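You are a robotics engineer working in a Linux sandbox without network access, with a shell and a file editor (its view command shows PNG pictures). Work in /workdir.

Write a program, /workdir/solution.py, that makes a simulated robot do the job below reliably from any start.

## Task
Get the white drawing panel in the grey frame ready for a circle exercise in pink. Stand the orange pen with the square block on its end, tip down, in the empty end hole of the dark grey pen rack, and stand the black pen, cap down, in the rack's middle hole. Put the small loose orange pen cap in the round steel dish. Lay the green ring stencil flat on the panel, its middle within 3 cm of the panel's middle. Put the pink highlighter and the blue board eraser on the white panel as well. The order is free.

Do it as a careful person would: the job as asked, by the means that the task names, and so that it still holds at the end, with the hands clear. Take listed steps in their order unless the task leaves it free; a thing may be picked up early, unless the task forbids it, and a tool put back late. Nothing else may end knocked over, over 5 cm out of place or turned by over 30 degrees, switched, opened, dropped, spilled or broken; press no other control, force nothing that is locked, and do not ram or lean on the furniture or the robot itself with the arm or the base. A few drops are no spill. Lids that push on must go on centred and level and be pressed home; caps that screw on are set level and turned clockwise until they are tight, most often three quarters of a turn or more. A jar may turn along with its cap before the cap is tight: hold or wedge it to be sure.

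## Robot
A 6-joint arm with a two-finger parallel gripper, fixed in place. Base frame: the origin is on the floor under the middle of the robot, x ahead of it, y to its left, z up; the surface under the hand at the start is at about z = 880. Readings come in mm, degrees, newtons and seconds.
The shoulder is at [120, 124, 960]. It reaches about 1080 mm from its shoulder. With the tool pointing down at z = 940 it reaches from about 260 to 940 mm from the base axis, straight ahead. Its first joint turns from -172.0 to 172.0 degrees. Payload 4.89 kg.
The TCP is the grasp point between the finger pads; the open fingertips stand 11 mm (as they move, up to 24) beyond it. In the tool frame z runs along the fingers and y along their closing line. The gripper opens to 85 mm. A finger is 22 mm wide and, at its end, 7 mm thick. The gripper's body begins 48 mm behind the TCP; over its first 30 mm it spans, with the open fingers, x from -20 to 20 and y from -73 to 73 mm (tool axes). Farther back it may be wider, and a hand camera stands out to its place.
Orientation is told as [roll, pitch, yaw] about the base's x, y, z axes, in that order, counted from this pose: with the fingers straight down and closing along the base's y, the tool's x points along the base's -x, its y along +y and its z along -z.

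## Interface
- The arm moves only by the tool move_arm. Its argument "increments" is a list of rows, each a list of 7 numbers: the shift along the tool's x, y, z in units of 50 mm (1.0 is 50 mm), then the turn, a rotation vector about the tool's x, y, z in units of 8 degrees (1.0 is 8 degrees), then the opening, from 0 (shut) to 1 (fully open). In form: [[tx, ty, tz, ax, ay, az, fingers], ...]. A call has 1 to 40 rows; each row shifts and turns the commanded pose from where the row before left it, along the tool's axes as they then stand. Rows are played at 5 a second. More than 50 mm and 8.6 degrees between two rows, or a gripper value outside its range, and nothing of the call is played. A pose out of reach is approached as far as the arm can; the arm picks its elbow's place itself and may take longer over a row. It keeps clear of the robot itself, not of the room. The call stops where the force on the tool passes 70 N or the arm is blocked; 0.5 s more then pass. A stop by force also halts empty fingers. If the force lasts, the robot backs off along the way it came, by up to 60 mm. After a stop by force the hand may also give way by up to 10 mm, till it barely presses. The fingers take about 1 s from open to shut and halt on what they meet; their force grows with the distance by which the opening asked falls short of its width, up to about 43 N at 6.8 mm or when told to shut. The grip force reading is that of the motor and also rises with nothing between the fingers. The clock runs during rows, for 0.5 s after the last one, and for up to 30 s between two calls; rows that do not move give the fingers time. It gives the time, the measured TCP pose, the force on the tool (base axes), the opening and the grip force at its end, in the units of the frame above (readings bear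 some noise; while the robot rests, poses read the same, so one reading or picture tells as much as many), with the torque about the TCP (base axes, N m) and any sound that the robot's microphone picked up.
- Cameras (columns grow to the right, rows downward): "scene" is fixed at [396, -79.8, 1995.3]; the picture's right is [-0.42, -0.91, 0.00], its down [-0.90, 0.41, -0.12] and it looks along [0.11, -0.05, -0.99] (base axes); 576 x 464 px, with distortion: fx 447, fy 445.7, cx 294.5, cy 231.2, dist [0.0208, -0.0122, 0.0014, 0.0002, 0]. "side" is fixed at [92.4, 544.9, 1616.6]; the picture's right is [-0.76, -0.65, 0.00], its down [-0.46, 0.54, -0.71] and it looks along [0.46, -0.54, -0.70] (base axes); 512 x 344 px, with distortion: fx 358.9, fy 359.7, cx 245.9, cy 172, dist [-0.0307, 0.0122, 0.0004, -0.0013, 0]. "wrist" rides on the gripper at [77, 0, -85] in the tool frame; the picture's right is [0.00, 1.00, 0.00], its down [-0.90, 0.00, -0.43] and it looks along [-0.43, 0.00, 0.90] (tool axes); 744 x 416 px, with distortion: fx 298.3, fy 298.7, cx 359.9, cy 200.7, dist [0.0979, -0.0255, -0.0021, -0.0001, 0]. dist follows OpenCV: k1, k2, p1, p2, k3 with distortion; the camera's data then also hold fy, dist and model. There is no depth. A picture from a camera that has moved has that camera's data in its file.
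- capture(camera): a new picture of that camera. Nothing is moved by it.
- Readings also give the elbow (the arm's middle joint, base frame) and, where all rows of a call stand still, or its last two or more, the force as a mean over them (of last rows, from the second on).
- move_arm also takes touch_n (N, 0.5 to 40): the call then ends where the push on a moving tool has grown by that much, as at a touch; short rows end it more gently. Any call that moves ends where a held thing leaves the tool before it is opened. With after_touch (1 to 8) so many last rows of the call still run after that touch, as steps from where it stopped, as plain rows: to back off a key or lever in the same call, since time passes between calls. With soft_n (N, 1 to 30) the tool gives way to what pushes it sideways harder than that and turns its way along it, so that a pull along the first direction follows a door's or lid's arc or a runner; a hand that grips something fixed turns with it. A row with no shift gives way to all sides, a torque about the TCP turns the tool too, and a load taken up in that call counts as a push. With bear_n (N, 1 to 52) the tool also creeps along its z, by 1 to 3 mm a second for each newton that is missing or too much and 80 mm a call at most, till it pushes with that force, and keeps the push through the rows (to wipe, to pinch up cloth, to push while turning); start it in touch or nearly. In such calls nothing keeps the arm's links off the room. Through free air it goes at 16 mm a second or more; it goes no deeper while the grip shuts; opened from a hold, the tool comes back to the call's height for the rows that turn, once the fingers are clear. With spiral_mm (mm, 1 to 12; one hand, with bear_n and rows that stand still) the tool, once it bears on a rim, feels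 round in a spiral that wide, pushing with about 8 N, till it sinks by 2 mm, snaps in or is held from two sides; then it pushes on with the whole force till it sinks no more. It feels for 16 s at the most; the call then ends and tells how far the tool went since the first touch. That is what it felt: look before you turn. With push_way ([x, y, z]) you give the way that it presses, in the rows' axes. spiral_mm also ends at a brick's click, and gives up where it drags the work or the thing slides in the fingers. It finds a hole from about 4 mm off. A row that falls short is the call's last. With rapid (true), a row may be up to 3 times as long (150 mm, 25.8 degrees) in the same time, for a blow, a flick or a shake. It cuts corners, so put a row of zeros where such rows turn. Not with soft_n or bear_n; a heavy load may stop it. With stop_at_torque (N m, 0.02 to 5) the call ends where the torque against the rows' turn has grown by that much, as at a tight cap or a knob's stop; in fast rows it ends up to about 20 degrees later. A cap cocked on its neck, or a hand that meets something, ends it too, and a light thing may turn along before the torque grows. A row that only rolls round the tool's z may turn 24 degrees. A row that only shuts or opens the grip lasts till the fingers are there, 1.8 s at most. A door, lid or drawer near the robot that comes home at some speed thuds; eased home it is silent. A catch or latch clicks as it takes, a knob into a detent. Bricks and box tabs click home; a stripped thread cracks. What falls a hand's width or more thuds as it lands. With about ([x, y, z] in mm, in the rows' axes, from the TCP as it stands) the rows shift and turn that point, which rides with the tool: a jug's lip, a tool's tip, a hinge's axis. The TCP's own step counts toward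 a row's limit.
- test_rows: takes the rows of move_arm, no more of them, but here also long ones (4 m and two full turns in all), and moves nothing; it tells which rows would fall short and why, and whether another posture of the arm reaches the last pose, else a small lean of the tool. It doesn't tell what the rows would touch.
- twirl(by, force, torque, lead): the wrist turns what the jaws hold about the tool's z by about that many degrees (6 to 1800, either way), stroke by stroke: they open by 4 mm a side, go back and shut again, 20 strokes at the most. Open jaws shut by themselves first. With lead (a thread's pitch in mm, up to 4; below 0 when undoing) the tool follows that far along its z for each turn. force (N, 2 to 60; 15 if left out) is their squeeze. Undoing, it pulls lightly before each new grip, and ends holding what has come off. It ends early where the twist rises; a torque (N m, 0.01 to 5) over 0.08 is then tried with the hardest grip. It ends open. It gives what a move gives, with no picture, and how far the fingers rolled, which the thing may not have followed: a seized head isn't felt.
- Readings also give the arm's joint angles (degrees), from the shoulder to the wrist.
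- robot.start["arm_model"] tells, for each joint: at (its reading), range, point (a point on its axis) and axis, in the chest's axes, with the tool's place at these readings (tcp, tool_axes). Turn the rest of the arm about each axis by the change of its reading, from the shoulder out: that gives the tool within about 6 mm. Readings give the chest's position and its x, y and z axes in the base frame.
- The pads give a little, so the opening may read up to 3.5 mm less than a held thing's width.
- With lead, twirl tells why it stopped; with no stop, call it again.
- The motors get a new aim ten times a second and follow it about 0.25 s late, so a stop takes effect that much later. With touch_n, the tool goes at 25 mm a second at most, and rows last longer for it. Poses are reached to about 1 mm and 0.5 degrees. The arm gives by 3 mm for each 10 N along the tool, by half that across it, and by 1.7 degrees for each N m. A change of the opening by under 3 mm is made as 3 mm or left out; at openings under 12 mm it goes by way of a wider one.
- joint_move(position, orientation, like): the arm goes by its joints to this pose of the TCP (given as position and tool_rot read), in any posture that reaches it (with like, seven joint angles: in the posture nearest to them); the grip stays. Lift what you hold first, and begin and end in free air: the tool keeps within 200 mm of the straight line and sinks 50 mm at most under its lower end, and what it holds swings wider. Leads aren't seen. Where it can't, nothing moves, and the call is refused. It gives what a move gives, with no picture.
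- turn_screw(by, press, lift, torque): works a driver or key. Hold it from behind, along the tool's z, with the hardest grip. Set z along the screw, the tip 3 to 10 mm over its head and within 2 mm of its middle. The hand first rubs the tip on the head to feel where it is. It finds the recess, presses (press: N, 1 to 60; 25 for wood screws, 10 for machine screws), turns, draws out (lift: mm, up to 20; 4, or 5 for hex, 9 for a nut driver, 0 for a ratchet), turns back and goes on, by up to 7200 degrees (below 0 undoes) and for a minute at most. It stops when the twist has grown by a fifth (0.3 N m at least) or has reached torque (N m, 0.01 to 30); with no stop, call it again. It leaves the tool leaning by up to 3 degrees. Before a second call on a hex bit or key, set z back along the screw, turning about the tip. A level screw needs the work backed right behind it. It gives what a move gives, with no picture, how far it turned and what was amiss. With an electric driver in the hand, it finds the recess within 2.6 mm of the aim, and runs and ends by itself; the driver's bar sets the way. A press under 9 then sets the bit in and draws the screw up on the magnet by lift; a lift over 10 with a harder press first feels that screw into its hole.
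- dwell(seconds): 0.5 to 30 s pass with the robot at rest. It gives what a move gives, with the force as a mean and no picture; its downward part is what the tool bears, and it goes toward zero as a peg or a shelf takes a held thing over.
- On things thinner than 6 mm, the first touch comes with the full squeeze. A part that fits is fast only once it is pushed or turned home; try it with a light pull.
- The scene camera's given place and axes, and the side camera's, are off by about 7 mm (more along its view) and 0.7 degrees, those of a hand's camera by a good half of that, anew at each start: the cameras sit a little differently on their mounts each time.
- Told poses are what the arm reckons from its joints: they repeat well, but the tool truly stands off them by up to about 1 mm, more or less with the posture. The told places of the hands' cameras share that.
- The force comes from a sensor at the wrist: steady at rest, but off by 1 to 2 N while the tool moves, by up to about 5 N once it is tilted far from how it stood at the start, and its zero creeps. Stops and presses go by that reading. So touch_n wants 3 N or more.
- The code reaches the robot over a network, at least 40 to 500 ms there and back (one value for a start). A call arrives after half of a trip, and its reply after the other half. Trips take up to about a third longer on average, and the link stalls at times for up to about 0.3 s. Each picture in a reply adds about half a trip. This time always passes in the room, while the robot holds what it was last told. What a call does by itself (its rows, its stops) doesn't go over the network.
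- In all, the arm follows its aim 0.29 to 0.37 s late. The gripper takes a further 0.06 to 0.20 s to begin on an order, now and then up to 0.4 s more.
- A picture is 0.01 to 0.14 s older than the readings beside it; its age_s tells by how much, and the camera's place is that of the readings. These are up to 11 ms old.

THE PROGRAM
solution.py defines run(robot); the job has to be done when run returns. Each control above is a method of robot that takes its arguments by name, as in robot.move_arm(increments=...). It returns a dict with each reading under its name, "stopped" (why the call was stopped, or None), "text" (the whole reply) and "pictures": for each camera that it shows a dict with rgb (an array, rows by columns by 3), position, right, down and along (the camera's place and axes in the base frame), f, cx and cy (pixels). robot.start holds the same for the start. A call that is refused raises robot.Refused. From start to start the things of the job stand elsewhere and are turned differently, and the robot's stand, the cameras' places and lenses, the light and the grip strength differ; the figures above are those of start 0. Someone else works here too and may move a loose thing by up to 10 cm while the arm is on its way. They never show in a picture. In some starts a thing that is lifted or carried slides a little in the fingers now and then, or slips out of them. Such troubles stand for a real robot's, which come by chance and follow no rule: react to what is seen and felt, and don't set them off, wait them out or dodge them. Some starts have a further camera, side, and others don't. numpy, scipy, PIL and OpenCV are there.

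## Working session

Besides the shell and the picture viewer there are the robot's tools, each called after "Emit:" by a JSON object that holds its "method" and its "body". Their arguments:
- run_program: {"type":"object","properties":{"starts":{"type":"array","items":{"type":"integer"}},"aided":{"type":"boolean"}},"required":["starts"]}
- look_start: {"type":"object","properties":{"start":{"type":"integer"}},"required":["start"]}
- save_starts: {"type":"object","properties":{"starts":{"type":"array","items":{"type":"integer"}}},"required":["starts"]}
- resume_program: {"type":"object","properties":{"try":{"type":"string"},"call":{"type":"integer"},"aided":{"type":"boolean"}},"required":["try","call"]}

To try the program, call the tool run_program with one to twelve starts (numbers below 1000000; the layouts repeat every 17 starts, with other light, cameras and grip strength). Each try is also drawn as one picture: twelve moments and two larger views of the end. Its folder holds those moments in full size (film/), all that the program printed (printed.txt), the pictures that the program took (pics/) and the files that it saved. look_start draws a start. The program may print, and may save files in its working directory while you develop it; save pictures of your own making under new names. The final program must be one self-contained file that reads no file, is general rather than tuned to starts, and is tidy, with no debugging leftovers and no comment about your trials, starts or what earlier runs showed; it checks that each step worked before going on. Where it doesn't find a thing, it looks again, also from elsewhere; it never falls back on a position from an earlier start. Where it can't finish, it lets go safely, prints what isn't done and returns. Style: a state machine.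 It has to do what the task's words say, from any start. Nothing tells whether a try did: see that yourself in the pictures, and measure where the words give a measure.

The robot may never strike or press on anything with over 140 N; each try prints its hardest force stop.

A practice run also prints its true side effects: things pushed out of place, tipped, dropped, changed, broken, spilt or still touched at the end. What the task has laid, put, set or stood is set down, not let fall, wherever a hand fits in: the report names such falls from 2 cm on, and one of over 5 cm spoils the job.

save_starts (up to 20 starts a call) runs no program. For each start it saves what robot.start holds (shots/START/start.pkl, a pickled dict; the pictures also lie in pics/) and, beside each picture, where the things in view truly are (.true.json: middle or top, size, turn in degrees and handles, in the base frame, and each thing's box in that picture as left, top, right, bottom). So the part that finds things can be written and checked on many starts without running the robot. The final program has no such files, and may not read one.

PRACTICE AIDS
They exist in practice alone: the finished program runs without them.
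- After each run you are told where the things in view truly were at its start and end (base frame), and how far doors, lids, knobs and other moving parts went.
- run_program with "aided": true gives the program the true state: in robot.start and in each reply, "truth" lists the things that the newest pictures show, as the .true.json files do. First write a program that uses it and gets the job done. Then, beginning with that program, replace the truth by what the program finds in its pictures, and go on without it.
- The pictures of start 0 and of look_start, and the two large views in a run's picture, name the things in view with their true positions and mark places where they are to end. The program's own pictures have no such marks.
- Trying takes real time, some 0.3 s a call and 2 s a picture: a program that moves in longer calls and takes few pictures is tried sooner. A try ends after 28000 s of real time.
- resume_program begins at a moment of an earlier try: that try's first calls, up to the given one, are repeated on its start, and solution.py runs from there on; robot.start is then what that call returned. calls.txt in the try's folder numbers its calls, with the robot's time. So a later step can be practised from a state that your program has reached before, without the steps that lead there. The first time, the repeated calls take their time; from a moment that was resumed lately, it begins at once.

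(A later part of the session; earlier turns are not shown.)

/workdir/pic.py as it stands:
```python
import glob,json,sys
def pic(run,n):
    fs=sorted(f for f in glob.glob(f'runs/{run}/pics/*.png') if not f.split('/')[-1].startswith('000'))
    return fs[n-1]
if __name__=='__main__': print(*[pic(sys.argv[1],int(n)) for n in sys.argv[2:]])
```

```bash
cd /workdir && cat src/d_cell.py src/e_arm.py
```

```text
# --------------------------------------------------------------------------
# The bench and what is on it
# --------------------------------------------------------------------------

# The bench and what is bolted to it, from the middle of the drawing frame (x away from
# the bench's front edge).  Fixtures: x, y, yaw, half length, half width, bottom, top.
WORK_AREA = np.array([(-450.0, 330.0), (-795.0, 445.0)])
FIXTURES = [
    (-79, 222, 45, 62, 24, 0, 285),      # wire stands
    (21, 272, 45, 62, 24, 0, 305),
    (-160, 425, 0, 26, 26, 0, 1200),     # posts
    (-160, -775, 0, 26, 26, 0, 1200),
    (-151, 401, 0, 50, 50, 290, 520),    # guard switch
    (400, 425, 0, 560, 16, 0, 1200),     # side walls
    (400, -775, 0, 560, 16, 0, 1200),
    (400, 270, 0, 150, 45, 0, 260),      # ramp
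    (115, -700, 0, 52, 72, 0, 45),       # tray
    (25, -675, 0, 25, 110, 0, 28),       # wand
]


def obstacle(middle, yaw, half, bottom, top, corner=0.0, wall=0.0):
    """An upright prism with round corners; with a wall it is hollow."""
    return [*middle[:2], np.cos(np.radians(yaw)), np.sin(np.radians(yaw)), *half[:2], bottom, top, corner, wall]


def distances(points, obstacles, widen=0.0):
    """From each point to the nearest obstacle, these being widened sideways."""
    x, y, cos, sin, half_x, half_y, bottom, top, corner, wall = np.array(obstacles, float).T
    dx, dy, z = points[..., 0, None] - x, points[..., 1, None] - y, points[..., 2, None]
    u = np.abs(dx * cos + dy * sin) - half_x + corner
    v = np.abs(dy * cos - dx * sin) - half_y + corner
    flat = np.hypot(np.maximum(u, 0), np.maximum(v, 0)) + np.minimum(np.maximum(u, v), 0) - corner
    flat = np.where(wall > 0, np.abs(flat + wall / 2) - wall / 2, flat) - widen
    steep = np.maximum(bottom - z, z - top)
    apart = np.hypot(np.maximum(flat, 0), np.maximum(steep, 0)) + np.minimum(np.maximum(flat, steep), 0)
    return apart.min(axis=-1)


class Bench:
    """Where things were last seen."""

    def __init__(self):
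        self.height = BENCH_HEIGHT
        self.seen = {}

    def pose(self, name):
        return self.seen[name].pose

    def note(self, name, sighting):
        """Keeps the panel's x pointing away from the robot, and the rack's as it was."""
        pose = sighting.pose
        if name == "panel":
            ahead = pose.at * (1, 1, 0)
        elif name == "rack" and name in self.seen:
            ahead = self.pose(name).axes[:, 0]
        else:
            ahead = pose.axes[:, 0]
        if pose.axes[:, 0] @ ahead < 0:
            sighting.pose = Pose(pose.at, turn(Z, 180) @ pose.axes)
        self.seen[name] = sighting

    def covers(self, points, margin=0.0):
        if "panel" not in self.seen:
            return np.ones(np.shape(points)[:-1], bool)
        local = self.pose("panel").inverse()(points)[..., :2]
        return np.all((local > WORK_AREA[:, 0] + margin) & (local < WORK_AREA[:, 1] - margin), axis=-1)

    def surface(self, points):
        """The height of what a small thing would rest on at these points."""
        heights = np.zeros(np.shape(points)[:-1])
        if "panel" in self.seen:
            local = np.abs(self.pose("panel").inverse()(points)[..., :2])
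            heights[np.all(local < FRAME_HALF, axis=-1)] = FRAME_TOP
            heights[np.all(local < PANEL_HALF, axis=-1)] = PANEL_TOP
        if "dish" in self.seen:
            heights[np.linalg.norm((points - self.pose("dish").at)[..., :2], axis=-1) < DISH_FLOOR_RADIUS] = DISH_FLOOR
        return self.height + heights

    def resting(self, model, x, y, yaw):
        """The pose of a thing that rests at this place."""
        pose = Pose(np.array([x, y, self.height]), turn(Z, yaw))
        if model.rests[0][1] == 0:
            return pose
        heights = [self.surface(pose(along * X)) + above for along, above in model.rests]
        if len(heights) == 1:
            return pose.at_height(heights[0])
        (first, _), (second, _) = model.rests
        slope = (heights[1] - heights[0]) / (second - first)
        tilted = Pose(pose.at, pose.axes @ turn(Y, -np.degrees(np.arcsin(slope))))
        return tilted.at_height(heights[0] - slope * first)

    def hole(self, index):
        """The mouth of a hole of the rack; 0 is the middle one, 2 the end one that is empty at first."""
        return self.pose("rack")((index * HOLE_PITCH, 0.0, RACK_TOP))

    def obstacles(self, without=()):
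        floor = self.height
        found = [obstacle(SHOULDER, 0, (BASE_RADIUS, BASE_RADIUS), 0, SHOULDER[2] + 110, BASE_RADIUS)]
        for name, sighting in self.seen.items():
            pose, half = sighting.pose, sighting.model.half
            if name in without:
                continue
            if name == "panel":
                found.append(obstacle(pose.at, pose.yaw, FRAME_HALF, floor - 50, floor + FRAME_TOP,
                                      wall=FRAME_HALF[0] - PANEL_HALF[0]))
                found += [obstacle(pose((x, y, 0)), pose.yaw + yaw, size, floor + bottom - 50, floor + top)
                          for x, y, yaw, *size, bottom, top in FIXTURES]
            elif name == "rack":
                found.append(obstacle(pose.at, pose.yaw, RACK_HALF, floor - 50, floor + RACK_TOP))
                radius = PEN_RADIUS + 3
                found += [obstacle(self.hole(index), 0, (radius, radius), floor, floor + PEN_TOP, radius)
                          for index in (-2, -1, 1)]
            elif name == "dish":
                found.append(obstacle(pose.at, 0, (DISH_RADIUS + 3,) * 2, floor - 50, floor + DISH_TOP,
                                      DISH_RADIUS + 3, DISH_RADIUS + 3 - DISH_FLOOR_RADIUS))
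            else:
                flat = Pose(pose.at, turn(Z, pose.yaw))
                size = np.abs(flat.inverse()(pose(box(*[(-h, h) for h in half])))).max(axis=0)
                corner = 0.0 if sighting.model.period else min(size[:2])
                found.append(obstacle(pose.at, pose.yaw, size, floor - 50, pose.at[2] + size[2], corner))
        return found

    def refit(self, view, model, x, y, yaw):
        """Fits a resting thing to a picture, from a place near by."""
        def place(change):
            shift = turn(Z, yaw) @ (change[0], change[1], 0.0)
            return self.resting(model, x + shift[0], y + shift[1], yaw + sum(change[2:]))

        scales = [1.0, 1.0] + [np.degrees(1.5 / max(model.half[:2]))] * bool(model.period)
        return fit_outline(view, model, place, scales)

    def search(self, view, name, middle, radius):
        """All that looks like the thing within this radius, the best first."""
        found = []
        for rank, model in enumerate(MODELS[name]):
            height = self.height + (model.rests[0][1] or 0.6 * model.half[2])
            for place in likely_places(view, model, middle, radius, height, self.covers, 3):
                sighting = self.refit(view, model, *place)
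                sighting.fit -= 0.04 * rank
                if sighting.fit > model.least_fit:
                    found.append(sighting)
        return sorted(found, key=lambda sighting: -sighting.fit)

    def notice(self, view, name, middle, radius):
        """Notes the thing if a close view shows it clearly."""
        found = self.search(view, name, middle, radius)
        if not found or found[0].fit < found[0].model.least_fit + 0.1:
            return False
        self.note(name, found[0])
        return True

    def refresh(self, view, besides):
        """Notes where the other loose things in a close view now are."""
        for name, sighting in list(self.seen.items()):
            pose, model = sighting.pose, sighting.model
            if name in (besides, "panel") or is_upright(pose) or view.pixel_size(pose.at) > 1.5:
                continue
            fit, in_view = outline_fit(view, model, pose, model.detail)
            if in_view > 0.95 and fit < model.least_fit:
                self.notice(view, name, pose.at, 130.0)

    def orient_rack(self, view):
        """Turns the rack's x toward the end hole that is empty, and so black in its middle."""
        light = [view.sample(view.light, view.project(self.hole(index) + disc(3.0, 0.0))).mean()
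                 for index in (-2, 2)]
        if light[0] < light[1]:
            self.seen["rack"].pose = self.pose("rack") @ Pose(np.zeros(3), turn(Z, 180))

    def in_place(self, name):
        pose, on_panel = self.pose(name), self.pose("panel").inverse()
        if name.endswith("pen"):
            return is_upright(pose)
        if name == "cap":
            return "dish" in self.seen and length((pose.at - self.pose("dish").at)[:2]) < DISH_FLOOR_RADIUS - 4
        if name == "ring":
            return length(on_panel(pose.at)[:2]) < 21.0
        edges = on_panel(pose(hull(self.seen[name].model)))[:, :2]
        return (np.all(np.abs(edges) < PANEL_HALF + 1) and np.all(np.abs(edges.mean(axis=0)) < PANEL_HALF - 16)
                and np.linalg.norm(edges, axis=1).min() > RING_OUTER + 14)


# --------------------------------------------------------------------------
# The arm's shape, and ways that keep it clear
# --------------------------------------------------------------------------

SHOULDER = np.array([60.0, 0.0, 960.0])
SIDE_OFFSET, UPPER_ARM, FOREARM, WRIST_LINK, TOOL_LENGTH = 134.0, 425.0, 392.0, 100.0, 242.0
JOINT_RANGES = np.array([(-166, 166), (-52, 108), (14, 152), (-60, 265), (25, 139), (-170, 170)])
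BASE_RADIUS, LINK_RADIUS = 175.0, 62.0
FULL_OPENING = 85.0


def posture(at, axes):
    """The joint angles for a series of tool poses, and points along the arm's outer links."""
    def dot(first, second):
        return np.sum(first * second, axis=-1)

    pointing = axes[:, :, 2]
    wrist = at - TOOL_LENGTH * pointing - SHOULDER
    aside = np.arcsin(SIDE_OFFSET / np.maximum(np.hypot(wrist[:, 0], wrist[:, 1]), SIDE_OFFSET))
    swing = np.arctan2(wrist[:, 1], wrist[:, 0]) - aside
    ahead = np.column_stack([np.cos(swing), np.sin(swing), 0 * swing])
    side = np.cross(Z, ahead)
    link = np.cross(pointing, side)
    link /= np.linalg.norm(link, axis=1, keepdims=True) + 1e-9
    end = wrist - WRIST_LINK * link - SIDE_OFFSET * side
    bend = np.arccos(np.clip((dot(end, end) - UPPER_ARM ** 2 - FOREARM ** 2) / (2 * UPPER_ARM * FOREARM), -1, 1))
    lean = np.arctan2(dot(end, ahead), end[:, 2]) - np.arctan2(FOREARM * np.sin(bend),
                                                               UPPER_ARM + FOREARM * np.cos(bend))
    nod = lean + bend + np.arctan2(link[:, 2], dot(link, ahead))
    spin = np.arctan2(dot(link, axes[:, :, 1]), -dot(link, axes[:, :, 0]))
    joints = np.degrees(np.column_stack([swing, lean, bend, nod, np.arccos(dot(pointing, side)), spin]))
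    elbow = UPPER_ARM * (np.sin(lean)[:, None] * ahead + np.cos(lean)[:, None] * Z)
    points = [wrist, wrist - 40 * pointing, wrist - WRIST_LINK * link, wrist - 1.3 * WRIST_LINK * link,
              end + 65 * side, end - 35 * side] + [end + share * (elbow - end) for share in np.arange(0, 1.1, 0.2)]
    return joints, np.stack(points, axis=1) + SHOULDER


def joint_margin(joints, links):
    """By how many degrees the joints are within their ranges, and clear of the robot's mast and its head."""
    swing, lean = joints[:, :2].T
    limits = [swing - np.interp(lean, [-8, 0, 20, 27, 44], [-103, -107, -107, -108.5, -115]),
              swing - np.interp(links[:, 4, 2], [1350, 1380, 1470], [-120, -103, -84]),
              lean - np.interp(swing, [18, 26, 40, 80, 100], [-52, -24, -14, -9, -3])]
    return np.column_stack([joints - JOINT_RANGES[:, 0], JOINT_RANGES[:, 1] - joints, *limits]).min(axis=1)


def hand_shape(opening):
    """Balls (x, y, z, radius) that fill the gripper and its camera, in the tool's frame."""
    tip, inner = finger_reach(opening), opening / 2
    pad = [(x, inner + 3.5, tip - back, 4.0) for x in (-7, 0, 7) for back in (4, 12, 21, 30)]
    links = [(x, y, z, 12.0) for x in (-8, 8) for y, z in
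             [(inner + 11, tip - 42), *np.linspace((inner + 18, tip - 56), (60, -80), 4), (35, -80)]]
    finger = np.array(pad + links)
    body = [(0, 0, -88, 40), (0, 0, -125, 46), (0, 0, -165, 46), (0, 0, -205, 48),
            (82, 0, -96, 32), (50, 0, -110, 28)]
    return np.vstack([finger, finger * (1, -1, 1, 1), body])


@dataclass
class Room:
    """What a hand of some shape has to keep clear of, and by how much sideways and in height."""

    obstacles: list
    floor: float
    shape: np.ndarray
    sideways: float
    above: float

    def slack(self, at, axes):
        """By how much each of a series of tool poses is clear and in reach."""
        joints, links = posture(at, axes)
        balls = np.concatenate([np.einsum("nij,kj->nki", axes, self.shape[:, :3]) + at[:, None], links], axis=1)
        radii = np.concatenate([self.shape[:, 3], np.full(links.shape[1], LINK_RADIUS)])
        apart = distances(balls, self.obstacles, self.sideways - self.above) - self.above
        slack = (np.minimum(apart, balls[..., 2] - self.floor + 2.0) - radii).min(axis=1)
        return np.minimum(slack, 5.0 * joint_margin(joints, links))

    def fits(self, *poses):
        return all(self.slack(pose.at[None], pose.axes[None])[0] > 0 for pose in poses)


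class Move:
    """The tool's way from one pose to another.

    A station on it has five numbers: the place of the foot (a point that rides
    with the tool), and the shares of the turn about the vertical and of the lean.
    """

    def __init__(self, start, goal, foot=(0.0, 0.0, 0.0)):
        self.foot = np.array(foot, float)
        self.ends = np.array([(*start(foot), 0, 0), (*goal(foot), 1, 1)])
        self.yaw, goal_yaw = self.unwound_yaw(start), self.unwound_yaw(goal)
        self.swing = goal_yaw - self.yaw
        self.stance = turn(Z, -self.yaw) @ start.axes
        self.lean = turn_vector(turn(Z, -goal_yaw) @ goal.axes @ self.stance.T)

    @staticmethod
    def unwound_yaw(pose):
        """The tool's yaw, counted so that going from one to another keeps the last joint in range."""
        joints = posture(pose.at[None], pose.axes[None])[0][0]
        rough = joints[0] - joints[-1]
        return rough + wrap(bearing(pose.axes[:, 1]) - 90 - rough)

    def poses(self, stations):
        """The tool's places and axes at these stations."""
        swings = Rotation.from_rotvec(np.radians(np.outer(self.yaw + stations[:, 3] * self.swing, Z)))
        leans = Rotation.from_rotvec(np.radians(np.outer(stations[:, 4], self.lean)))
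        axes = (swings * leans).as_matrix() @ self.stance
        return stations[:, :3] - axes @ self.foot, axes

    def way(self, stations=None, step=44.0, turn_step=7.2):
        """The poses through the stations, or straight to the goal; each stretch starts and ends gently."""
        stations = self.ends if stations is None else stations
        series = [np.array(stations[:1], float)]
        for first, second in zip(stations, stations[1:]):
            change = np.subtract(second, first)
            angle = abs(change[3] * self.swing) + abs(change[4]) * length(self.lean)
            steps = max((length(change[:3]) + np.radians(angle) * length(self.foot)) / step, angle / turn_step)
            shares = np.cumsum([0.4] + [1.0] * int(np.ceil(steps - 0.8)) + [0.4])
            series.append(first + np.outer(shares / shares[-1], change))
        return self.poses(np.vstack(series))

    def is_clear(self, room, first, second, least):
        for step in (80.0, 14.0):
            at, axes = self.way([first, second], step, 0.35 * step)
            if room.slack(at, axes).min() <= least or np.abs(np.diff(posture(at, axes)[0], axis=0)).max() > 180:
                return False
        return True

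    def waypoints(self, heights):
        """Stations spread around the straight line, at these heights, with and without the lean."""
        first, last = self.ends[:, :2]
        span = length(last - first) + 1e-6
        along = turn(Z, bearing(last - first))[:2, :2]
        places = [(*first, 0.0), (*last, 1.0)] + [(*(first + near[:2]), 0.0) for near in disc(100.0, 0.0)[::2]]
        for ahead, aside in itertools.product(np.arange(-150, span + 200, 90), np.arange(-360, 361, 90)):
            places.append((*(first + along @ (ahead, aside)), np.clip(ahead / span, 0, 1)))
        leans = (0, 1) if length(self.lean) > 15 else (1,)
        return [(x, y, z, share, lean) for x, y, share in places for z in heights for lean in leans]

    def search(self, room, heights, height_cost=0.0, allowed=None):
        """The stations of a short clear way (A*), or None.  It may be as tight as it is at the start."""
        least = np.clip(room.slack(*self.poses(self.ends[:1]))[0] - 1.0, -40.0, 0.0)
        if not height_cost and self.is_clear(room, *self.ends, least):
            return self.ends
        nodes = np.array(self.waypoints({*heights, *self.ends[:, 2]}))
        if allowed:
            nodes = nodes[allowed(nodes[:, :3])]
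        free = np.concatenate([room.slack(*self.poses(part)) > 0 for part in np.array_split(nodes, 20)])
        nodes = np.vstack([self.ends, nodes[free]])
        rate = 1 + height_cost * (np.maximum(nodes[:, 2] - min(heights), 0) + 0.5 * length(self.lean) * nodes[:, 4])
        turning = 2.0 * np.array([abs(self.swing), length(self.lean)])

        def costs_from(node):
            change = np.abs(nodes - nodes[node])
            flat = np.hypot(change[:, 0], change[:, 1])
            return flat * np.maximum(rate, rate[node]) + change[:, 2] + change[:, 3:] @ turning

        ahead = 1.3 * (np.linalg.norm(nodes[:, :3] - nodes[1, :3], axis=1) + (1 - nodes[:, 3:]) @ turning)
        queue, reached, checks = [(0.0, 0.0, (0,))], np.zeros(len(nodes), bool), 0
        while queue and checks < 900:
            _, cost, path = heapq.heappop(queue)
            node = path[-1]
            if reached[node]:
                continue
            checks += 1
            if node and not self.is_clear(room, nodes[path[-2]], nodes[node], 0.0 if path[-2] else least):
                continue
            if node == 1:
                return nodes[list(path)]
            reached[node] = True
            change, costs = nodes - nodes[node], cost + 40 + costs_from(node)
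            in_line = (np.hypot(change[:, 0], change[:, 1]) < 1) | (np.abs(change[:, 2]) < 1)
            for other in np.flatnonzero(in_line & (change[:, 4] >= 0) & ~reached):
                heapq.heappush(queue, (costs[other] + ahead[other], costs[other], (*path, other)))
        return None


# --------------------------------------------------------------------------
# The robot
# --------------------------------------------------------------------------


class Arm:
    """Moves the robot along poses and takes its pictures."""

    def __init__(self, robot):
        self.robot = robot
        self.reading = robot.start
        self.aim, self.asked = self.tool, FULL_OPENING
        self.mount_error = Pose(np.zeros(3), np.eye(3))

    @property
    def tool(self):
        axes = Rotation.from_euler("xyz", self.reading["tool_rot"], degrees=True).as_matrix() @ TOOL_DOWN
        return Pose(np.array(self.reading["position"], float), axes)

    @property
    def opening(self):
        return float(self.reading["opening"])

    def play(self, steps, **options):
        """Tells whether the steps ended at a touch; any other stop is a setback."""
        rows = [[*map(float, step), self.asked / FULL_OPENING] for step in steps]
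        self.reading = self.robot.move_arm(increments=rows, **options)
        stopped = self.reading["stopped"]
        if stopped or np.any(steps):
            self.aim = self.tool
        if stopped and not ("touch_n" in options and "as was asked" in stopped):
            raise Setback(stopped)
        return bool(stopped)

    def follow(self, at, axes, **options):
        for first in range(1, len(at), 36):
            steps, here = [], self.aim
            for there in map(Pose, at[first:first + 36], axes[first:first + 36]):
                change = here.inverse() @ there
                shift, spin = change.at / 50.0, turn_vector(change.axes) / 8.0
                parts = int(max(length(shift), length(spin))) + 1
                steps += [np.concatenate([shift, spin]) / parts] * parts
                here = there
            if self.play((steps + [np.zeros(6)] * 2)[:40], **options):
                return True
        if length(self.tool.at - at[-1]) > 8.0 and not options:
            raise Setback("the arm fell short of a pose")
        return False

    def go(self, goal):
        self.follow(*Move(self.tool, goal).way())

    def lower(self, by, force=4.0):
        """Lowers the tool slowly, and tells whether it touched something."""
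        return self.follow(*Move(self.tool, self.tool.shifted(-by * Z)).way(step=3.5), touch_n=force)

    def set_opening(self, opening):
        self.asked = opening
        self.play([np.zeros(6)] * 3)

    def look(self, camera="wrist", at_fingers=False):
        self.reading = {**self.reading, **self.robot.capture(camera=camera)}
        view = View(self.reading["pictures"][camera])
        if camera == "wrist":
            view.camera = view.told @ self.mount_error
            if not at_fingers:
                view.hide_fingers(self.tool, self.opening)
        return view
```

```bash
cd /workdir && cat src/f_plan.py
```

```text
# --------------------------------------------------------------------------
# Where to look from, how to hold a thing and where to take it
# --------------------------------------------------------------------------


@dataclass
class Handling:
    """How a thing is held.

    width: between the pads.  opening: on the way down.  squeeze: the opening asked for to hold it.
    spots: where along its length the pads may go.  gaps: left under the fingertips.
    turns, pitches, rolls: how the tool may stand to it.  lift: how high it is carried.
    """

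    width: float
    opening: float
    spots: tuple
    gaps: tuple
    turns: tuple = (0, 180)
    pitches: tuple = (0, 12, -12, 24, -24, 36, -36)
    rolls: tuple = (0, 10, -10, 20, -20)
    squeeze: float = 0.0
    lift: float = 36.0


CARRYING = {
    "cap": Handling(12.0, 36.0, (0, 7, -7), (1.5, 7.5), rolls=(0,), squeeze=7.0),
    "black pen": Handling(11.2, 30.0, (0, 17, -17, 35, -35), (0.0,)),
    "orange pen": Handling(25.0, 42.0, (56,), (2.0, 7.5)),
    "eraser": Handling(44.0, 66.0, (0, 22, -22), (5.0, 12.0)),
    "highlighter": Handling(17.0, 36.0, (0, 20, -20, 38, -38), (1.5, 5.0)),
    "ring": Handling(72.0, 82.0, (0, 7, -7), (0.0,), pitches=(0,), rolls=(0,), squeeze=68.0, lift=19.0),
}
UPENDING = {
    "black pen": Handling(11.2, 30.0, (17,), (0.0,), turns=(0,), pitches=(45,), rolls=(0,)),
    "orange pen": Handling(25.0, 42.0, (56,), (2.0, 7.5), turns=(0,), pitches=(45,), rolls=(0,)),
}
DRAGGING = Handling(0.0, 0.0, (0,), (0.0,), pitches=(0, 8, -8, 16, -16, 24, -24), rolls=(0,))
HOLE_OF = {"black pen": 0, "orange pen": 2}
HOVER, DESCENT, WITHDRAWAL, DRAG_SLACK = 105.0, 36.0, 65.0, 13.0
HIGH_OVER_HOLE, LOW_OVER_HOLE = 42.0, 14.0


@dataclass
class Grip:
    """The tool's pose at the thing, and the thing's pose in the tool once it is held.

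    floor: the height of what is under the fingertips.  gap: how far over it they are to shut.
    bite: how far the pads reach past the thing's middle.
    """

    handling: Handling
    tool: Pose
    held: Pose
    floor: float
    gap: float
    bite: float

    @property
    def hover(self):
        return self.tool @ Pose(-HOVER * Z, np.eye(3))


@dataclass
class Delivery:
    """The thing's pose at the end, and the tool's poses on the way to over there."""

    goal: Pose
    way: tuple
    low: bool = True


def leaning(yaw, pitch=0.0, roll=0.0):
    """The tool's axes; with no lean the camera trails when the tool moves along the yaw."""
    return turn(Z, yaw) @ turn(X, roll) @ turn(Y, pitch) @ TOOL_DOWN


def outward(point):
    return bearing(point - SHOULDER)


def angle_between(first, second):
    return length(turn_vector(first.axes.T @ second.axes))


class Planner:
    def __init__(self, bench, mount):
        self.bench = bench
        self.mount = mount

    def room(self, opening, sideways, above, without=(), load=()):
        shape = np.vstack([hand_shape(opening), *[(*point, 0.0) for point in load]])
        return Room(self.bench.obstacles(without), self.bench.height, shape, sideways, above)

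    def travel(self, start, goal):
        """The poses of an empty hand on its way, or None."""
        move = Move(start, goal)
        stations = move.search(self.room(FULL_OPENING, 20.0, 12.0), self.bench.height + np.array([220, 320]))
        return None if stations is None else move.way(stations)

    def viewpoints(self, point, distance, tilt, swing):
        """Tool poses from which the wrist camera sees a point, the nearest to the wish first."""
        room = self.room(FULL_OPENING, 24.0, 16.0)
        ray = self.mount((0.0, -0.15 * distance, distance))
        squint = np.degrees(np.arccos(self.mount.axes[2, 2]))
        changes = itertools.product((0, 25, -25, 50, -50, 85, -85), (0, 12, -15, 25), (0, 60, 120))
        for turned, tilted, raised in sorted(changes, key=lambda change: np.abs(change) @ (1, 3, 0.8)):
            axes = leaning(outward(point) + swing + turned, -squint - tilt - tilted)
            pose = Pose(point - axes @ ray + raised * Z, axes)
            if room.fits(pose):
                yield pose

    def grip(self, name, sighting, handling, yaw, pitch, roll, spot, gap):
        pose = sighting.pose
        thing = pose if sighting.model.period else Pose(pose.at, turn(Z, yaw))
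        axes, centre = leaning(yaw, pitch, roll), thing(spot * X)
        tips = np.vstack([fingertips(handling.opening), fingertips(handling.width)]) @ axes.T
        floor = self.bench.surface(centre + tips - tips.mean(axis=0)).max()
        tool = Pose(centre + axes[:, 2] * (floor + gap - tips[:, 2].min() - centre[2]) / axes[2, 2], axes)
        squared = Pose(thing.at, turn(turn(Z, yaw) @ X, roll) @ thing.axes)
        if name == "ring":
            squared = squared.at_height(floor + sighting.model.half[2])
        held = tool.inverse() @ squared
        bite = finger_reach(handling.width) - held(spot * X * bool(sighting.model.period))[2]
        return Grip(handling, tool, held, floor, gap, bite)

    def grips(self, name, sighting, handling, tool):
        """The grips that can be reached, the easiest from the tool's present pose first."""
        pose = sighting.pose
        yaws = pose.yaw + np.array(handling.turns) if sighting.model.period else \
            self.bench.pose("panel").yaw + np.arange(0, 360, 30)
        options = [(option, self.grip(name, sighting, handling, *option)) for option in
                   itertools.product(yaws, handling.pitches, handling.rolls, handling.spots, handling.gaps)]

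        def effort(option):
            (yaw, pitch, roll, spot, gap), grip = option
            turning = abs(wrap(yaw - outward(pose.at))) + angle_between(tool, grip.tool)
            return abs(pitch) + 2.5 * abs(roll) + 0.8 * abs(spot) + gap + turning / 8 + 40 * max(1 - grip.bite, 0)

        near, far = self.room(handling.opening, 4.0, 0.5, [name]), self.room(FULL_OPENING, 22.0, 14.0)
        for _, grip in sorted(options, key=effort):
            if near.fits(*(grip.tool.shifted(up * Z) for up in (0, DESCENT, 70))) and far.fits(grip.hover):
                yield grip

    def goals(self, name, model):
        """The poses in which a thing may end, each with a cost."""
        bench, panel, yaws = self.bench, self.bench.pose("panel"), range(0, 360, 15)
        if name in HOLE_OF:
            hole, across = bench.hole(HOLE_OF[name]), bench.pose("rack").yaw + 90
            middle = hole + (model.half[0] - HOLE_DEPTH) * Z
            return [(Pose(middle, turn(Z, across + yaw) @ turn(Y, -90)), 2 * abs(wrap(2 * yaw))) for yaw in yaws]
        if name in ("cap", "ring"):
            x, y, _ = bench.pose("dish" if name == "cap" else "panel").at
            return [(bench.resting(model, x, y, panel.yaw + yaw), 0) for yaw in yaws]
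        usual = 90.0 if name == "eraser" else -90.0
        return [(bench.resting(model, *panel((0, y, 0))[:2], panel.yaw + yaw), abs(y - usual))
                for y in (90, -90, 100, -100, 80, -80) for yaw in (0, 180)]

    def resting_places(self, name, model, near):
        """Free places at the front of the bench, each with a cost."""
        obstacles, places = self.bench.obstacles([name]), []
        for x, y in itertools.product((-340, -300), range(-650, 300, 50)):
            point = self.bench.pose("panel")((x, y, 0))
            pose = self.bench.resting(model, point[0], point[1], outward(point))
            if distances(pose(hull(model)), obstacles).min() > 45:
                places.append((pose, length(point - near)))
        return sorted(places, key=lambda place: place[1])

    def arrivals(self, name, model, tool, held, goals):
        """The goals at which the hand can let go, the easiest first, each with the move to over it."""
        handling, floor = CARRYING[name], self.bench.height
        carrying = self.room(handling.width, 12.0, 4.0, [name], held(hull(model)))
        releasing = self.room(handling.width + 12, 3.0, 0.5, [name])

        def effort(option):
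            end = option[0] @ held.inverse()
            return option[1] + 0.3 * abs(Move(tool, end).swing) + abs(wrap(end.yaw + 180 - outward(end.at))) * 0.5

        for goal, _ in sorted(goals, key=effort):
            end = goal @ held.inverse()
            foot = held(-model.half[0] * X if is_upright(goal) else -model.half[2] * Z)
            height = RACK_TOP + HIGH_OVER_HOLE if is_upright(goal) else \
                DISH_TOP + 9 if name == "cap" else handling.lift
            over = end.shifted((floor + height - end(foot)[2]) * Z)
            if (releasing.fits(end, end @ Pose(-WITHDRAWAL * Z, np.eye(3)))
                    and carrying.fits(over, over if is_upright(goal) else end.shifted(12 * Z))):
                lifted = tool.shifted(max(floor + handling.lift - tool(foot)[2], 0.0) * Z)
                yield goal, Move(lifted, over, foot)

    def delivery(self, name, model, tool, held, goals):
        """A low way from the tool's pose to over one of the goals, or None."""
        carrying = self.room(CARRYING[name].width, 12.0, 4.0, [name], held(hull(model)))
        heights = self.bench.height + CARRYING[name].lift + np.array([0, 13, 25, 140])
        for goal, move in itertools.islice(self.arrivals(name, model, tool, held, goals), 2):
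            stations = move.search(carrying, heights, 0.06, lambda places: self.bench.covers(places, 50.0))
            if stations is not None:
                low = stations[:, 2].max() < max(move.ends[1, 2], heights[2]) + 1
                return Delivery(goal, move.way([(*tool(move.foot), 0, 0), *stations], step=32.0), low)
        return None

    def direct(self, name, sighting, handling, tool, goals):
        """A grip and a delivery to one of the goals, a low one if there is any; or None."""
        useful = (grip for grip in itertools.islice(self.grips(name, sighting, handling, tool), 80)
                  if any(self.arrivals(name, sighting.model, grip.tool, grip.held, goals)))
        plans = []
        for grip in itertools.islice(useful, 8):
            delivery = self.delivery(name, sighting.model, grip.tool, grip.held, goals)
            if delivery and delivery.low:
                return grip, delivery
            if delivery:
                plans.append((grip, delivery))
        return plans[0] if plans else None

    def staged(self, name, sighting, tool, goals):
        """As direct, to a place from which a pen can be upended."""
        for place in self.resting_places(name, sighting.model, sighting.pose.at)[:10]:
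            if self.direct(name, Sighting(sighting.model, place[0]), UPENDING[name], tool, goals):
                plan = self.direct(name, sighting, CARRYING[name], tool, [place])
                if plan:
                    return plan
        return None

    def dragged(self, name, sighting, tool):
        """As direct, for sliding the ring to the panel's middle or to a freer place close by."""
        bench, pose, panel = self.bench, sighting.pose, self.bench.pose("panel")
        obstacles, room = bench.obstacles([name]), self.room(0.0, 2.0, -2.0, [name])

        def crowding(goal):
            return 0.1 * length(goal.at - panel.at) - min(distances(goal(hull(sighting.model)), obstacles).min(), 40)

        on_panel = np.all(np.abs(panel.inverse()(pose.at)[:2]) < (PANEL_HALF + FRAME_HALF) / 2)
        places = [panel.at] if on_panel else pose.at + disc(65.0, 0.0)[::2]
        goals = [bench.resting(sighting.model, *place[:2], 0.0) for place in places if bench.covers(place, 50.0)]
        grips = list(itertools.islice(self.grips(name, sighting, DRAGGING, tool), 8))
        for goal, grip in itertools.product(sorted(goals, key=crowding)[:4], grips):
            pull = (goal.at - pose.at) * (1, 1, 0)
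            move = Move(grip.tool, grip.tool.shifted(pull * (1 + DRAG_SLACK / length(pull))))
            if move.is_clear(room, *move.ends, 0.0):
                return grip, Delivery(goal, move.way(step=7.0))
        return None

    def transfer(self, name, tool, stubborn=False):
        """A grip and a delivery to where the thing belongs, or else to where it is easier to take; or None."""
        sighting = self.bench.seen[name]
        goals = self.goals(name, sighting.model)
        if name in UPENDING:
            return self.direct(name, sighting, UPENDING[name], tool, goals) or self.staged(name, sighting, tool, goals)
        plan = self.direct(name, sighting, CARRYING[name], tool, goals)
        if name == "ring" and (stubborn or not plan):
            return self.dragged(name, sighting, tool) or plan
        return plan
```

```bash
cd /workdir && cat src/g_job.py src/z_debug.py ex_drop.py; python pic.py 018_start11 60 61 63
```

```text
# --------------------------------------------------------------------------
# The job
# --------------------------------------------------------------------------

TASKS = {
    "cap": "put the orange pen cap in the dish",
    "black pen": "stand the black pen in the rack's middle hole",
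    "orange pen": "stand the orange pen in the rack's end hole",
    "eraser": "put the eraser on the panel",
    "highlighter": "put the highlighter on the panel",
    "ring": "lay the ring stencil in the middle of the panel",
}
MOST_TRIES = 9
PARKING_RADIUS, PARKING_HEIGHT, DUCKED_HEIGHT, PARKING_YAWS = 480.0, 230.0, 145.0, (80.0, -65.0)


class State(Enum):
    SURVEY = auto()
    CALIBRATE = auto()
    CHOOSE = auto()
    FIND = auto()
    APPROACH = auto()
    REACH = auto()
    GRASP = auto()
    DRAG = auto()
    CARRY = auto()
    INSERT = auto()
    SET_DOWN = auto()
    RELEASE = auto()
    RECOVER = auto()
    FINISH = auto()
    DONE = auto()


class Job:
    """Each state has a method of its name, which gives the next state or raises a Setback."""

    def __init__(self, robot):
        self.arm, self.bench = Arm(robot), Bench()
        self.scene = View(robot.start["pictures"]["scene"])
        self.planner = Planner(self.bench, self.arm.tool.inverse() @ View(robot.start["pictures"]["wrist"]).told)
        self.ready = False
        self.name = "bench"
        self.waiting, self.done, self.tries = list(TASKS), set(), Counter()
        self.handled, self.misses = False, 0
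        self.grip = self.delivery = self.held = None

    def run(self):
        state = State.SURVEY
        while state is not State.DONE:
            try:
                state = getattr(self, state.name.lower())()
            except (Setback, self.arm.robot.Refused) as setback:
                print(f"{self.name}, {state.name.lower()}: {setback}")
                self.tries[self.name] += 1
                hopeless = self.tries[self.name] > MOST_TRIES + 4
                state = State.DONE if hopeless or state is State.FINISH else State.RECOVER
        for name, task in TASKS.items():
            print("done:" if name in self.done else "NOT done:", task)

    # ---- States

    def survey(self):
        """Gets a first idea of the bench from the scene camera."""
        for yaw in PARKING_YAWS:
            self.swing_to(yaw)
            view = self.arm.look("scene")
            for name in MODELS:
                found = self.bench.search(view, name, self.scene_middle(), 850.0)
                if found and name not in self.bench.seen:
                    self.bench.note(name, found[0])
            if "panel" in self.bench.seen and "rack" in self.bench.seen:
                return State.CALIBRATE
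        raise Setback("the panel and the rack are not both in sight")

    def calibrate(self):
        """Finds how the wrist camera sits, then the exact places of panel and rack."""
        middle = (self.bench.pose("panel").at + self.bench.pose("rack").at) / 2
        views = [self.look_at(middle, *wish) for wish in
                 [(330, 0, 70), (330, -18, 0), (330, 0, -70), (330, 35, 0), (470, 0, 0)]]
        calibration = calibrate_mount(views, middle)
        if calibration is None:
            raise Setback("too few marks were seen on the bench")
        self.arm.mount_error = self.arm.mount_error @ calibration[0]
        self.bench.height = calibration[1]
        self.locate("panel")
        self.bench.orient_rack(self.locate("rack"))
        self.ready = True
        return State.CHOOSE

    def choose(self):
        """Goes through the tasks until a whole round finds nothing to do."""
        if not self.waiting and self.handled:
            self.waiting, self.handled = list(TASKS), False
        self.waiting = [name for name in self.waiting if self.tries[name] <= MOST_TRIES]
        if not self.waiting:
            return State.FINISH
        self.name, self.misses = self.waiting.pop(0), 0
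        return State.FIND

    def find(self):
        """Finds the thing and sees whether it is where it belongs."""
        self.done.discard(self.name)
        if not self.stands_in_rack():
            self.locate(self.name)
        if self.bench.in_place(self.name):
            self.done.add(self.name)
            return State.CHOOSE
        if self.tries[self.name] >= MOST_TRIES:
            return State.CHOOSE
        return State.APPROACH

    def approach(self):
        """Hovers over the thing, and follows it if it has moved.  What is blocked waits for the next round."""
        if self.name == "cap" or self.name in HOLE_OF:
            self.locate("dish" if self.name == "cap" else "rack")
        for looks in range(5):
            plan = self.planner.transfer(self.name, self.arm.tool, self.misses >= 2)
            if not plan:
                print(f"{self.name}: there is no clear way to move it now")
                return State.CHOOSE
            self.grip, self.delivery = plan
            hover, tool = self.grip.hover, self.arm.tool
            if looks and length(hover.at - tool.at) < 20 and angle_between(hover, tool) < 10:
                return State.REACH
            self.travel(hover)
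            if not self.bench.notice(self.arm.look(), self.name, self.bench.pose(self.name).at, 130.0):
                raise Setback("it is not where it was")
        raise Setback("it keeps moving")

    def reach(self):
        """Lowers the fingers round the thing or into the ring, to a touch of the bench if the thing is low."""
        arm, grip, opening = self.arm, self.grip, self.grip.handling.opening
        self.handled = True
        self.tries[self.name] += 1
        self.misses += 1
        arm.set_opening(opening)
        arm.go(grip.tool.shifted(DESCENT * Z))
        spare = grip.tool(fingertips(opening))[:, 2].min() - grip.floor
        touched = arm.lower(DESCENT + (spare + 6.0 if grip.gap < 3.0 else 0.0))
        if touched and arm.tool.at[2] > grip.tool.at[2] - spare + 4.0:
            raise Setback("the fingers met something on their way down")
        if touched and grip.gap:
            arm.go(arm.tool.shifted(spare * Z))
        return State.DRAG if grip.handling is DRAGGING else State.GRASP

    def grasp(self):
        self.arm.set_opening(self.grip.handling.squeeze)
        self.held = self.grip.held
        self.check_hold()
        self.misses = 0
        return State.CARRY

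    def drag(self):
        """Slides the ring along, with the fingertips bearing lightly on the bench inside it."""
        at, axes = self.delivery.way
        self.misses = 0
        self.bench.seen[self.name].pose = self.delivery.goal
        self.arm.follow(at - at[0] + self.arm.tool.at, axes, bear_n=3.0)
        self.let_go()
        return State.FIND

    def carry(self):
        self.arm.follow(*self.delivery.way)
        self.check_hold()
        if self.name == "cap":
            self.follow_dish()
        return State.INSERT if is_upright(self.delivery.goal) else State.SET_DOWN

    def insert(self):
        """Sees how the pen sits in the fingers and where the hole is, then feels the pen in.

        A touch on the rack's top tells how far along the camera's ray the tip truly is.
        """
        arm, model, hole = self.arm, HELD[self.name], self.bench.hole(HOLE_OF[self.name])
        ahead, felt = np.cross(arm.tool.axes[:, 1], Z), np.zeros(3)
        for nudge in (0, 0, 2.5, -2.5, 0, 5, -5):
            self.hold_over(hole, HIGH_OVER_HOLE)
            self.held = fit_held(arm.look(at_fingers=True), model, arm.tool, self.grip.held).shifted(felt)
            self.hold_over(hole, LOW_OVER_HOLE)
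            hole = fit_hole(arm.look(), hole)
            self.hold_over(hole + nudge * ahead, LOW_OVER_HOLE)
            touched = arm.lower(LOW_OVER_HOLE + HOLE_DEPTH + 8)
            self.check_hold()
            tip = (arm.tool @ self.held)(-model.half[0] * X)
            depth, ray = hole[2] - tip[2], tip - arm.tool(self.planner.mount.at)
            if depth > HOLE_DEPTH - (15 if touched else 0):
                return State.RELEASE
            if abs(depth) < 10:
                felt += depth / ray[2] * ray @ arm.tool.axes
            arm.go(arm.tool.shifted((max(depth, 0) + LOW_OVER_HOLE) * Z))
        raise Setback("the pen does not go into its hole")

    def set_down(self):
        """Lowers the thing to a touch; one that has sagged in the fingers is pressed level."""
        def height_left():
            return self.arm.tool.at[2] - (self.delivery.goal @ self.held.inverse()).at[2]

        self.arm.lower(height_left() + 8.0)
        if height_left() > 8.0:
            self.arm.lower(height_left(), force=11.0)
        if height_left() > 20.0:
            self.arm.go(self.arm.tool.shifted(15 * Z))
            raise Setback("something is in its place")
        return State.RELEASE

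    def release(self):
        self.bench.seen[self.name].pose = self.arm.tool @ self.held
        self.let_go()
        return State.FIND

    def recover(self):
        """Lays down what is still held, and brings the hand into free air."""
        if self.held is not None:
            self.arm.play([np.zeros(6)] * 2)
            sighting = self.bench.seen[self.name]
            sighting.pose = self.arm.tool @ self.held
            if self.holding() and self.tries[self.name] <= MOST_TRIES + 1:
                places = self.planner.resting_places(self.name, sighting.model, sighting.pose.at)
                self.delivery = self.planner.delivery(self.name, sighting.model, self.arm.tool, self.held, places)
                if self.delivery:
                    return State.CARRY
            if self.holding():
                self.arm.lower(120.0)
            sighting.pose = self.bench.resting(sighting.model, *sighting.pose.at[:2], sighting.pose.yaw)
            self.let_go()
        elif self.arm.tool.at[2] < self.bench.height + 100:
            self.let_go()
        if not self.ready:
            return State.SURVEY if self.tries[self.name] < 4 else State.DONE
        return State.FIND if self.tries[self.name] <= MOST_TRIES else State.CHOOSE

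    def finish(self):
        """Brings the hand clear of everything."""
        self.swing_to(0.0)
        return State.DONE

    # ---- Looking

    def scene_middle(self):
        camera = self.scene.camera
        return camera((0, 0, (self.bench.height - camera.at[2]) / camera.axes[2, 2]))

    def look_at(self, point, distance=320.0, tilt=0.0, swing=0.0):
        for pose in itertools.islice(self.planner.viewpoints(point, distance, tilt, swing), 4):
            way = self.planner.travel(self.arm.tool, pose)
            if way:
                self.arm.follow(*way)
                return self.arm.look()
        raise Setback("there is no clear way to look there")

    def places_to_search(self, name):
        """Where it was last, where the scene camera sees its like, then all over the bench."""
        if name in self.bench.seen:
            last = self.bench.pose(name).at_height(self.bench.height).at
            yield last, 320.0, 0.0, 0.0
            yield last, 380.0, 20.0, 60.0
        self.swing_to(PARKING_YAWS[0])
        for sighting in self.bench.search(self.arm.look("scene"), name, self.scene_middle(), 850.0)[:2]:
            yield sighting.pose.at, 320.0, 0.0, 0.0
        for x, y in [(-300, 200), (-300, -150), (-300, -550), (20, -500), (20, -100)]:
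            yield self.bench.pose("panel")((x, y, 0)), 460.0, 10.0, 0.0

    def locate(self, name):
        """Finds a thing in the middle of a close view, and gives that view."""
        for point, distance, tilt, swing in self.places_to_search(name):
            for _ in range(3):
                view = self.look_at(point, distance, tilt, swing)
                if not self.bench.notice(view, name, point, 0.7 * distance):
                    break
                if distance < 400 and length((self.bench.pose(name).at - point)[:2]) < 70:
                    self.bench.refresh(view, name)
                    return view
                point, distance = self.bench.pose(name).at, min(distance, 380.0)
        self.bench.seen.pop(name, None) if name in TASKS else None
        self.tries[self.name] += 3
        raise Setback(f"the {name} is not to be seen")

    def stands_in_rack(self):
        """Looks into the rack for a pen that was last seen close to its hole."""
        if self.name not in HOLE_OF or self.name not in self.bench.seen:
            return False
        hole, sighting = self.bench.hole(HOLE_OF[self.name]), self.bench.seen[self.name]
        if length((sighting.pose.at - hole)[:2]) > 40:
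            return False
        standing = fit_standing(self.look_at(hole + 30 * Z, 250.0, 50.0), sighting.model, hole)
        sighting.pose = standing or self.bench.resting(sighting.model, hole[0], hole[1], 0.0)
        return standing is not None

    def follow_dish(self):
        """Makes sure that the dish is still under the cap."""
        before = self.bench.pose("dish").at
        if length((self.delivery.goal.at - before)[:2]) > 10:
            return
        if not self.bench.notice(self.arm.look(), "dish", before, 130.0):
            raise Setback("the dish is not where it was")
        if length(self.bench.pose("dish").at - before) > 15:
            raise Setback("the dish has been moved")

    # ---- Moving and holding

    def travel(self, goal):
        way = self.planner.travel(self.arm.tool, goal)
        if not way:
            raise Setback("there is no clear way there")
        self.arm.follow(*way)

    def swing_to(self, yaw):
        """Draws the arm in and swings it round over the bench; on the right it ducks under the mast's head."""
        def parked(angle, radius=PARKING_RADIUS):
            height = np.interp(angle, (-75, -50), (DUCKED_HEIGHT, PARKING_HEIGHT))
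            return Pose(SHOULDER + turn(Z, angle) @ (radius, 0, height), leaning(angle))

        if "panel" in self.bench.seen:
            self.travel(parked(np.clip(outward(self.arm.tool.at), -60.0, 20.0)))
        here = self.arm.tool.at - SHOULDER
        first, last = (bearing(here) + 4, length(here[:2]), 0.0), (yaw, PARKING_RADIUS, 1.0)
        arc = [(*parked(angle, radius).at, share, share)
               for angle, radius, share in np.linspace(first, last, 2 + int(abs(yaw - first[0]) / 30))]
        self.arm.follow(*Move(self.arm.tool, parked(yaw)).way([(*self.arm.tool.at, 0, 0), *arc]))

    def holding(self):
        handling = self.grip.handling
        return abs(self.arm.opening - handling.width) < 4.5 and self.arm.opening > handling.squeeze + 2.0

    def check_hold(self):
        if not self.holding():
            raise Setback(f"the fingers are {self.arm.opening:.0f} mm apart")

    def hold_over(self, point, height):
        """Holds the pen upright with its tip over a point."""
        pen = self.arm.tool @ self.held
        hinge = np.degrees(np.cross(pen.axes[:, 0], Z))
        axes = pen.axes if length(hinge) < 1.2 else turn(hinge, 1.0) @ pen.axes
        middle = point + height * Z + self.bench.seen[self.name].model.half[0] * axes[:, 0]
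        self.arm.go(Pose(middle, axes) @ self.held.inverse())

    def let_go(self):
        """Opens a little, draws the hand back along the fingers and opens it wide."""
        self.held = None
        self.arm.set_opening(min(max(self.arm.opening + 12.0, 24.0), FULL_OPENING))
        self.arm.go(self.arm.tool @ Pose(-WITHDRAWAL * Z, np.eye(3)))
        self.arm.set_opening(FULL_OPENING)


def run(robot):
    Job(robot).run()


# ---- debugging wrapper (not part of the final program)
import time as _time, builtins as _b
_LOG = open("log.txt", "w")
_T = {"truth": [], "job": None, "n": 0}
np.set_printoptions(precision=1, suppress=True, linewidth=200)
def _log(*a):
    _LOG.write(" ".join(map(str, a)) + "\n"); _LOG.flush()
def print(*a):
    _log("PRINT", *a)
    if not str(a[0]).startswith("done"): _b.print(*a)
def _wrap(owner, name, after):
    old = getattr(owner, name) if not isinstance(owner, dict) else owner[name]
    def new(*a, **k):
        t = _time.process_time()
        try: r = old(*a, **k)
        except Setback as e:
            after(e, _time.process_time() - t, *a, **k); raise
        after(r, _time.process_time() - t, *a, **k); return r
    if isinstance(owner, dict): owner[name] = new
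    else: setattr(owner, name, new)
def _play(r, t, arm, steps, **o):
    d = arm.reading
    _log(f"    mv t={d['time']} n={len(steps)} {'touch ' if o else ''}{d['position']} {d['tool_rot']} F{d['contact_force']} o={d['opening']}/{arm.asked:.0f} g={d['grasp_force']}", d["stopped"] or "", d.get("sound", "") or "")
_wrap(Arm, "play", _play)
def _look(r, t, arm, camera="wrist", **k):
    _T["truth"] = arm.reading.get("truth", []); _T["n"] += 1; r.n = _T["n"]
    _log(f"   PIC {_T['n']} {camera} t={arm.reading['time']}")
_wrap(Arm, "look", _look)
_N = {"eraser": "board eraser", "ring": "circle stencil", "highlighter": "highlighter", "dish": "steel parts dish", "black pen": "worn pen", "rack": "pen rack", "orange pen": "pen", "cap": "pen cap", "panel": "drawing frame"}
def _err(name, pose):
    at = pose((4, 0, 0)) if name == "black pen" else pose.at
    c = [np.array(t["centre"]) - at for t in _T["truth"] if t["name"] == _N[name] and "centre" in t]
    return f"true-est {min(c, key=length)}" if c else ""
def _search(r, t, bench, view, name, middle, radius):
    _log(f"     search {name} r={radius:.0f} {t:.1f}s", [(round(float(s.fit), 2), s.pose.at.round().tolist(), round(s.pose.yaw)) for s in r[:3]], _err(name, r[0].pose) if r else "")
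_wrap(Bench, "search", _search)
_wrap(globals(), "calibrate_mount", lambda r, t, *a: _log("   calib", r and (r[0].at, turn_vector(r[0].axes) * 10, r[1]), f"{t:.1f}s"))
def _held(r, t, view, model, tool, held):
    if isinstance(r, Exception): return
    tip = -model.half[0] * X
    _log("   held: tip moved (world)", (tool @ r)(tip) - (tool @ held)(tip), "turn", turn_vector(held.axes.T @ r.axes), "fit", np.array(outline_fit(view, model, tool @ r, 3)) * 100, _err(_T["job"].name, tool @ r), f"{t:.1f}s")
_wrap(globals(), "fit_held", _held)
_wrap(globals(), "fit_hole", lambda r, t, view, hole: _log("   hole", r, "" if isinstance(r, Exception) else (r - hole, round(outline_fit(view, HOLE, Pose(r, np.eye(3)), 3)[0], 2))))
_wrap(globals(), "fit_standing", lambda r, t, *a: _log("   standing", r and r.axes[:, 0] * 100))
_wrap(Planner, "transfer", lambda r, t, *a: _log(f"   plan {t:.1f}s", "" if not r or isinstance(r, Exception) else (r[0].tool.at, r[0].tool.axes[:, 2] * 100, r[0].gap, "goal", r[1].goal.at, len(r[1].way[0]))))
for _s in State:
    if _s is not State.DONE:
        def _mk(n, old):
            def new(job):
                _T["job"] = job; _log(n.upper(), job.name); return old(job)
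            return new
        setattr(Job, _s.name.lower(), _mk(_s.name, getattr(Job, _s.name.lower())))

def drop_at(job, name, x, y, yaw=0.0, height=None):
    """Picks the thing up, carries it to a place in the panel's frame and lets it fall."""
    b, arm = job.bench, job.arm
    job.name = name; job.locate(name)
    s = b.seen[name]; p = b.pose("panel")((x, y, 0))
    goal = Pose(np.array([p[0], p[1], b.height + 10 + s.model.half[2]]), turn(Z, b.pose("panel").yaw + yaw))
    goals = [(goal, 0)] if s.model.period else [(Pose(goal.at, turn(Z, a + b.pose("panel").yaw)), 0) for a in range(0, 360, 30)]
    plan = job.planner.direct(name, s, CARRYING[name], arm.tool, goals)
    if not plan: _log("EXP no plan for drop"); return False
    job.grip, job.delivery = plan
    job.travel(job.grip.hover); job.reach(); job.grasp(); arm.follow(*job.delivery.way)
    s.pose = b.resting(s.model, p[0], p[1], goal.yaw); job.let_go(); return True

def redo(job, name):
    job.tries.clear(); job.name = name; job.waiting = []; job.misses = 0; state = State.FIND
    while state not in (State.CHOOSE, State.DONE):
        try: state = getattr(job, state.name.lower())()
        except Setback as e:
            _log("PRINT", name, state.name, e); job.tries[name] += 1; state = State.RECOVER
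    return name in job.done

def run(robot):
    job = Job(robot); job.run()
    key = round(robot.start["position"][0])
    for name, *where in CASES.get(key, []):
        _log("EXP", name, where)
        try:
            if not drop_at(job, name, *where): continue
        except Setback as e:
            _log("EXP drop failed", e); job.recover(); redo(job, name); continue
        t = job.arm.reading["time"]; ok = redo(job, name)
        _b.print("EXP", name, where, "ok" if ok else "FAILED", dict(job.tries), round(job.arm.reading["time"] - t))
        if not ok: break
runs/018_start11/pics/283_wrist.png runs/018_start11/pics/285_wrist.png runs/018_start11/pics/290_wrist.png
```

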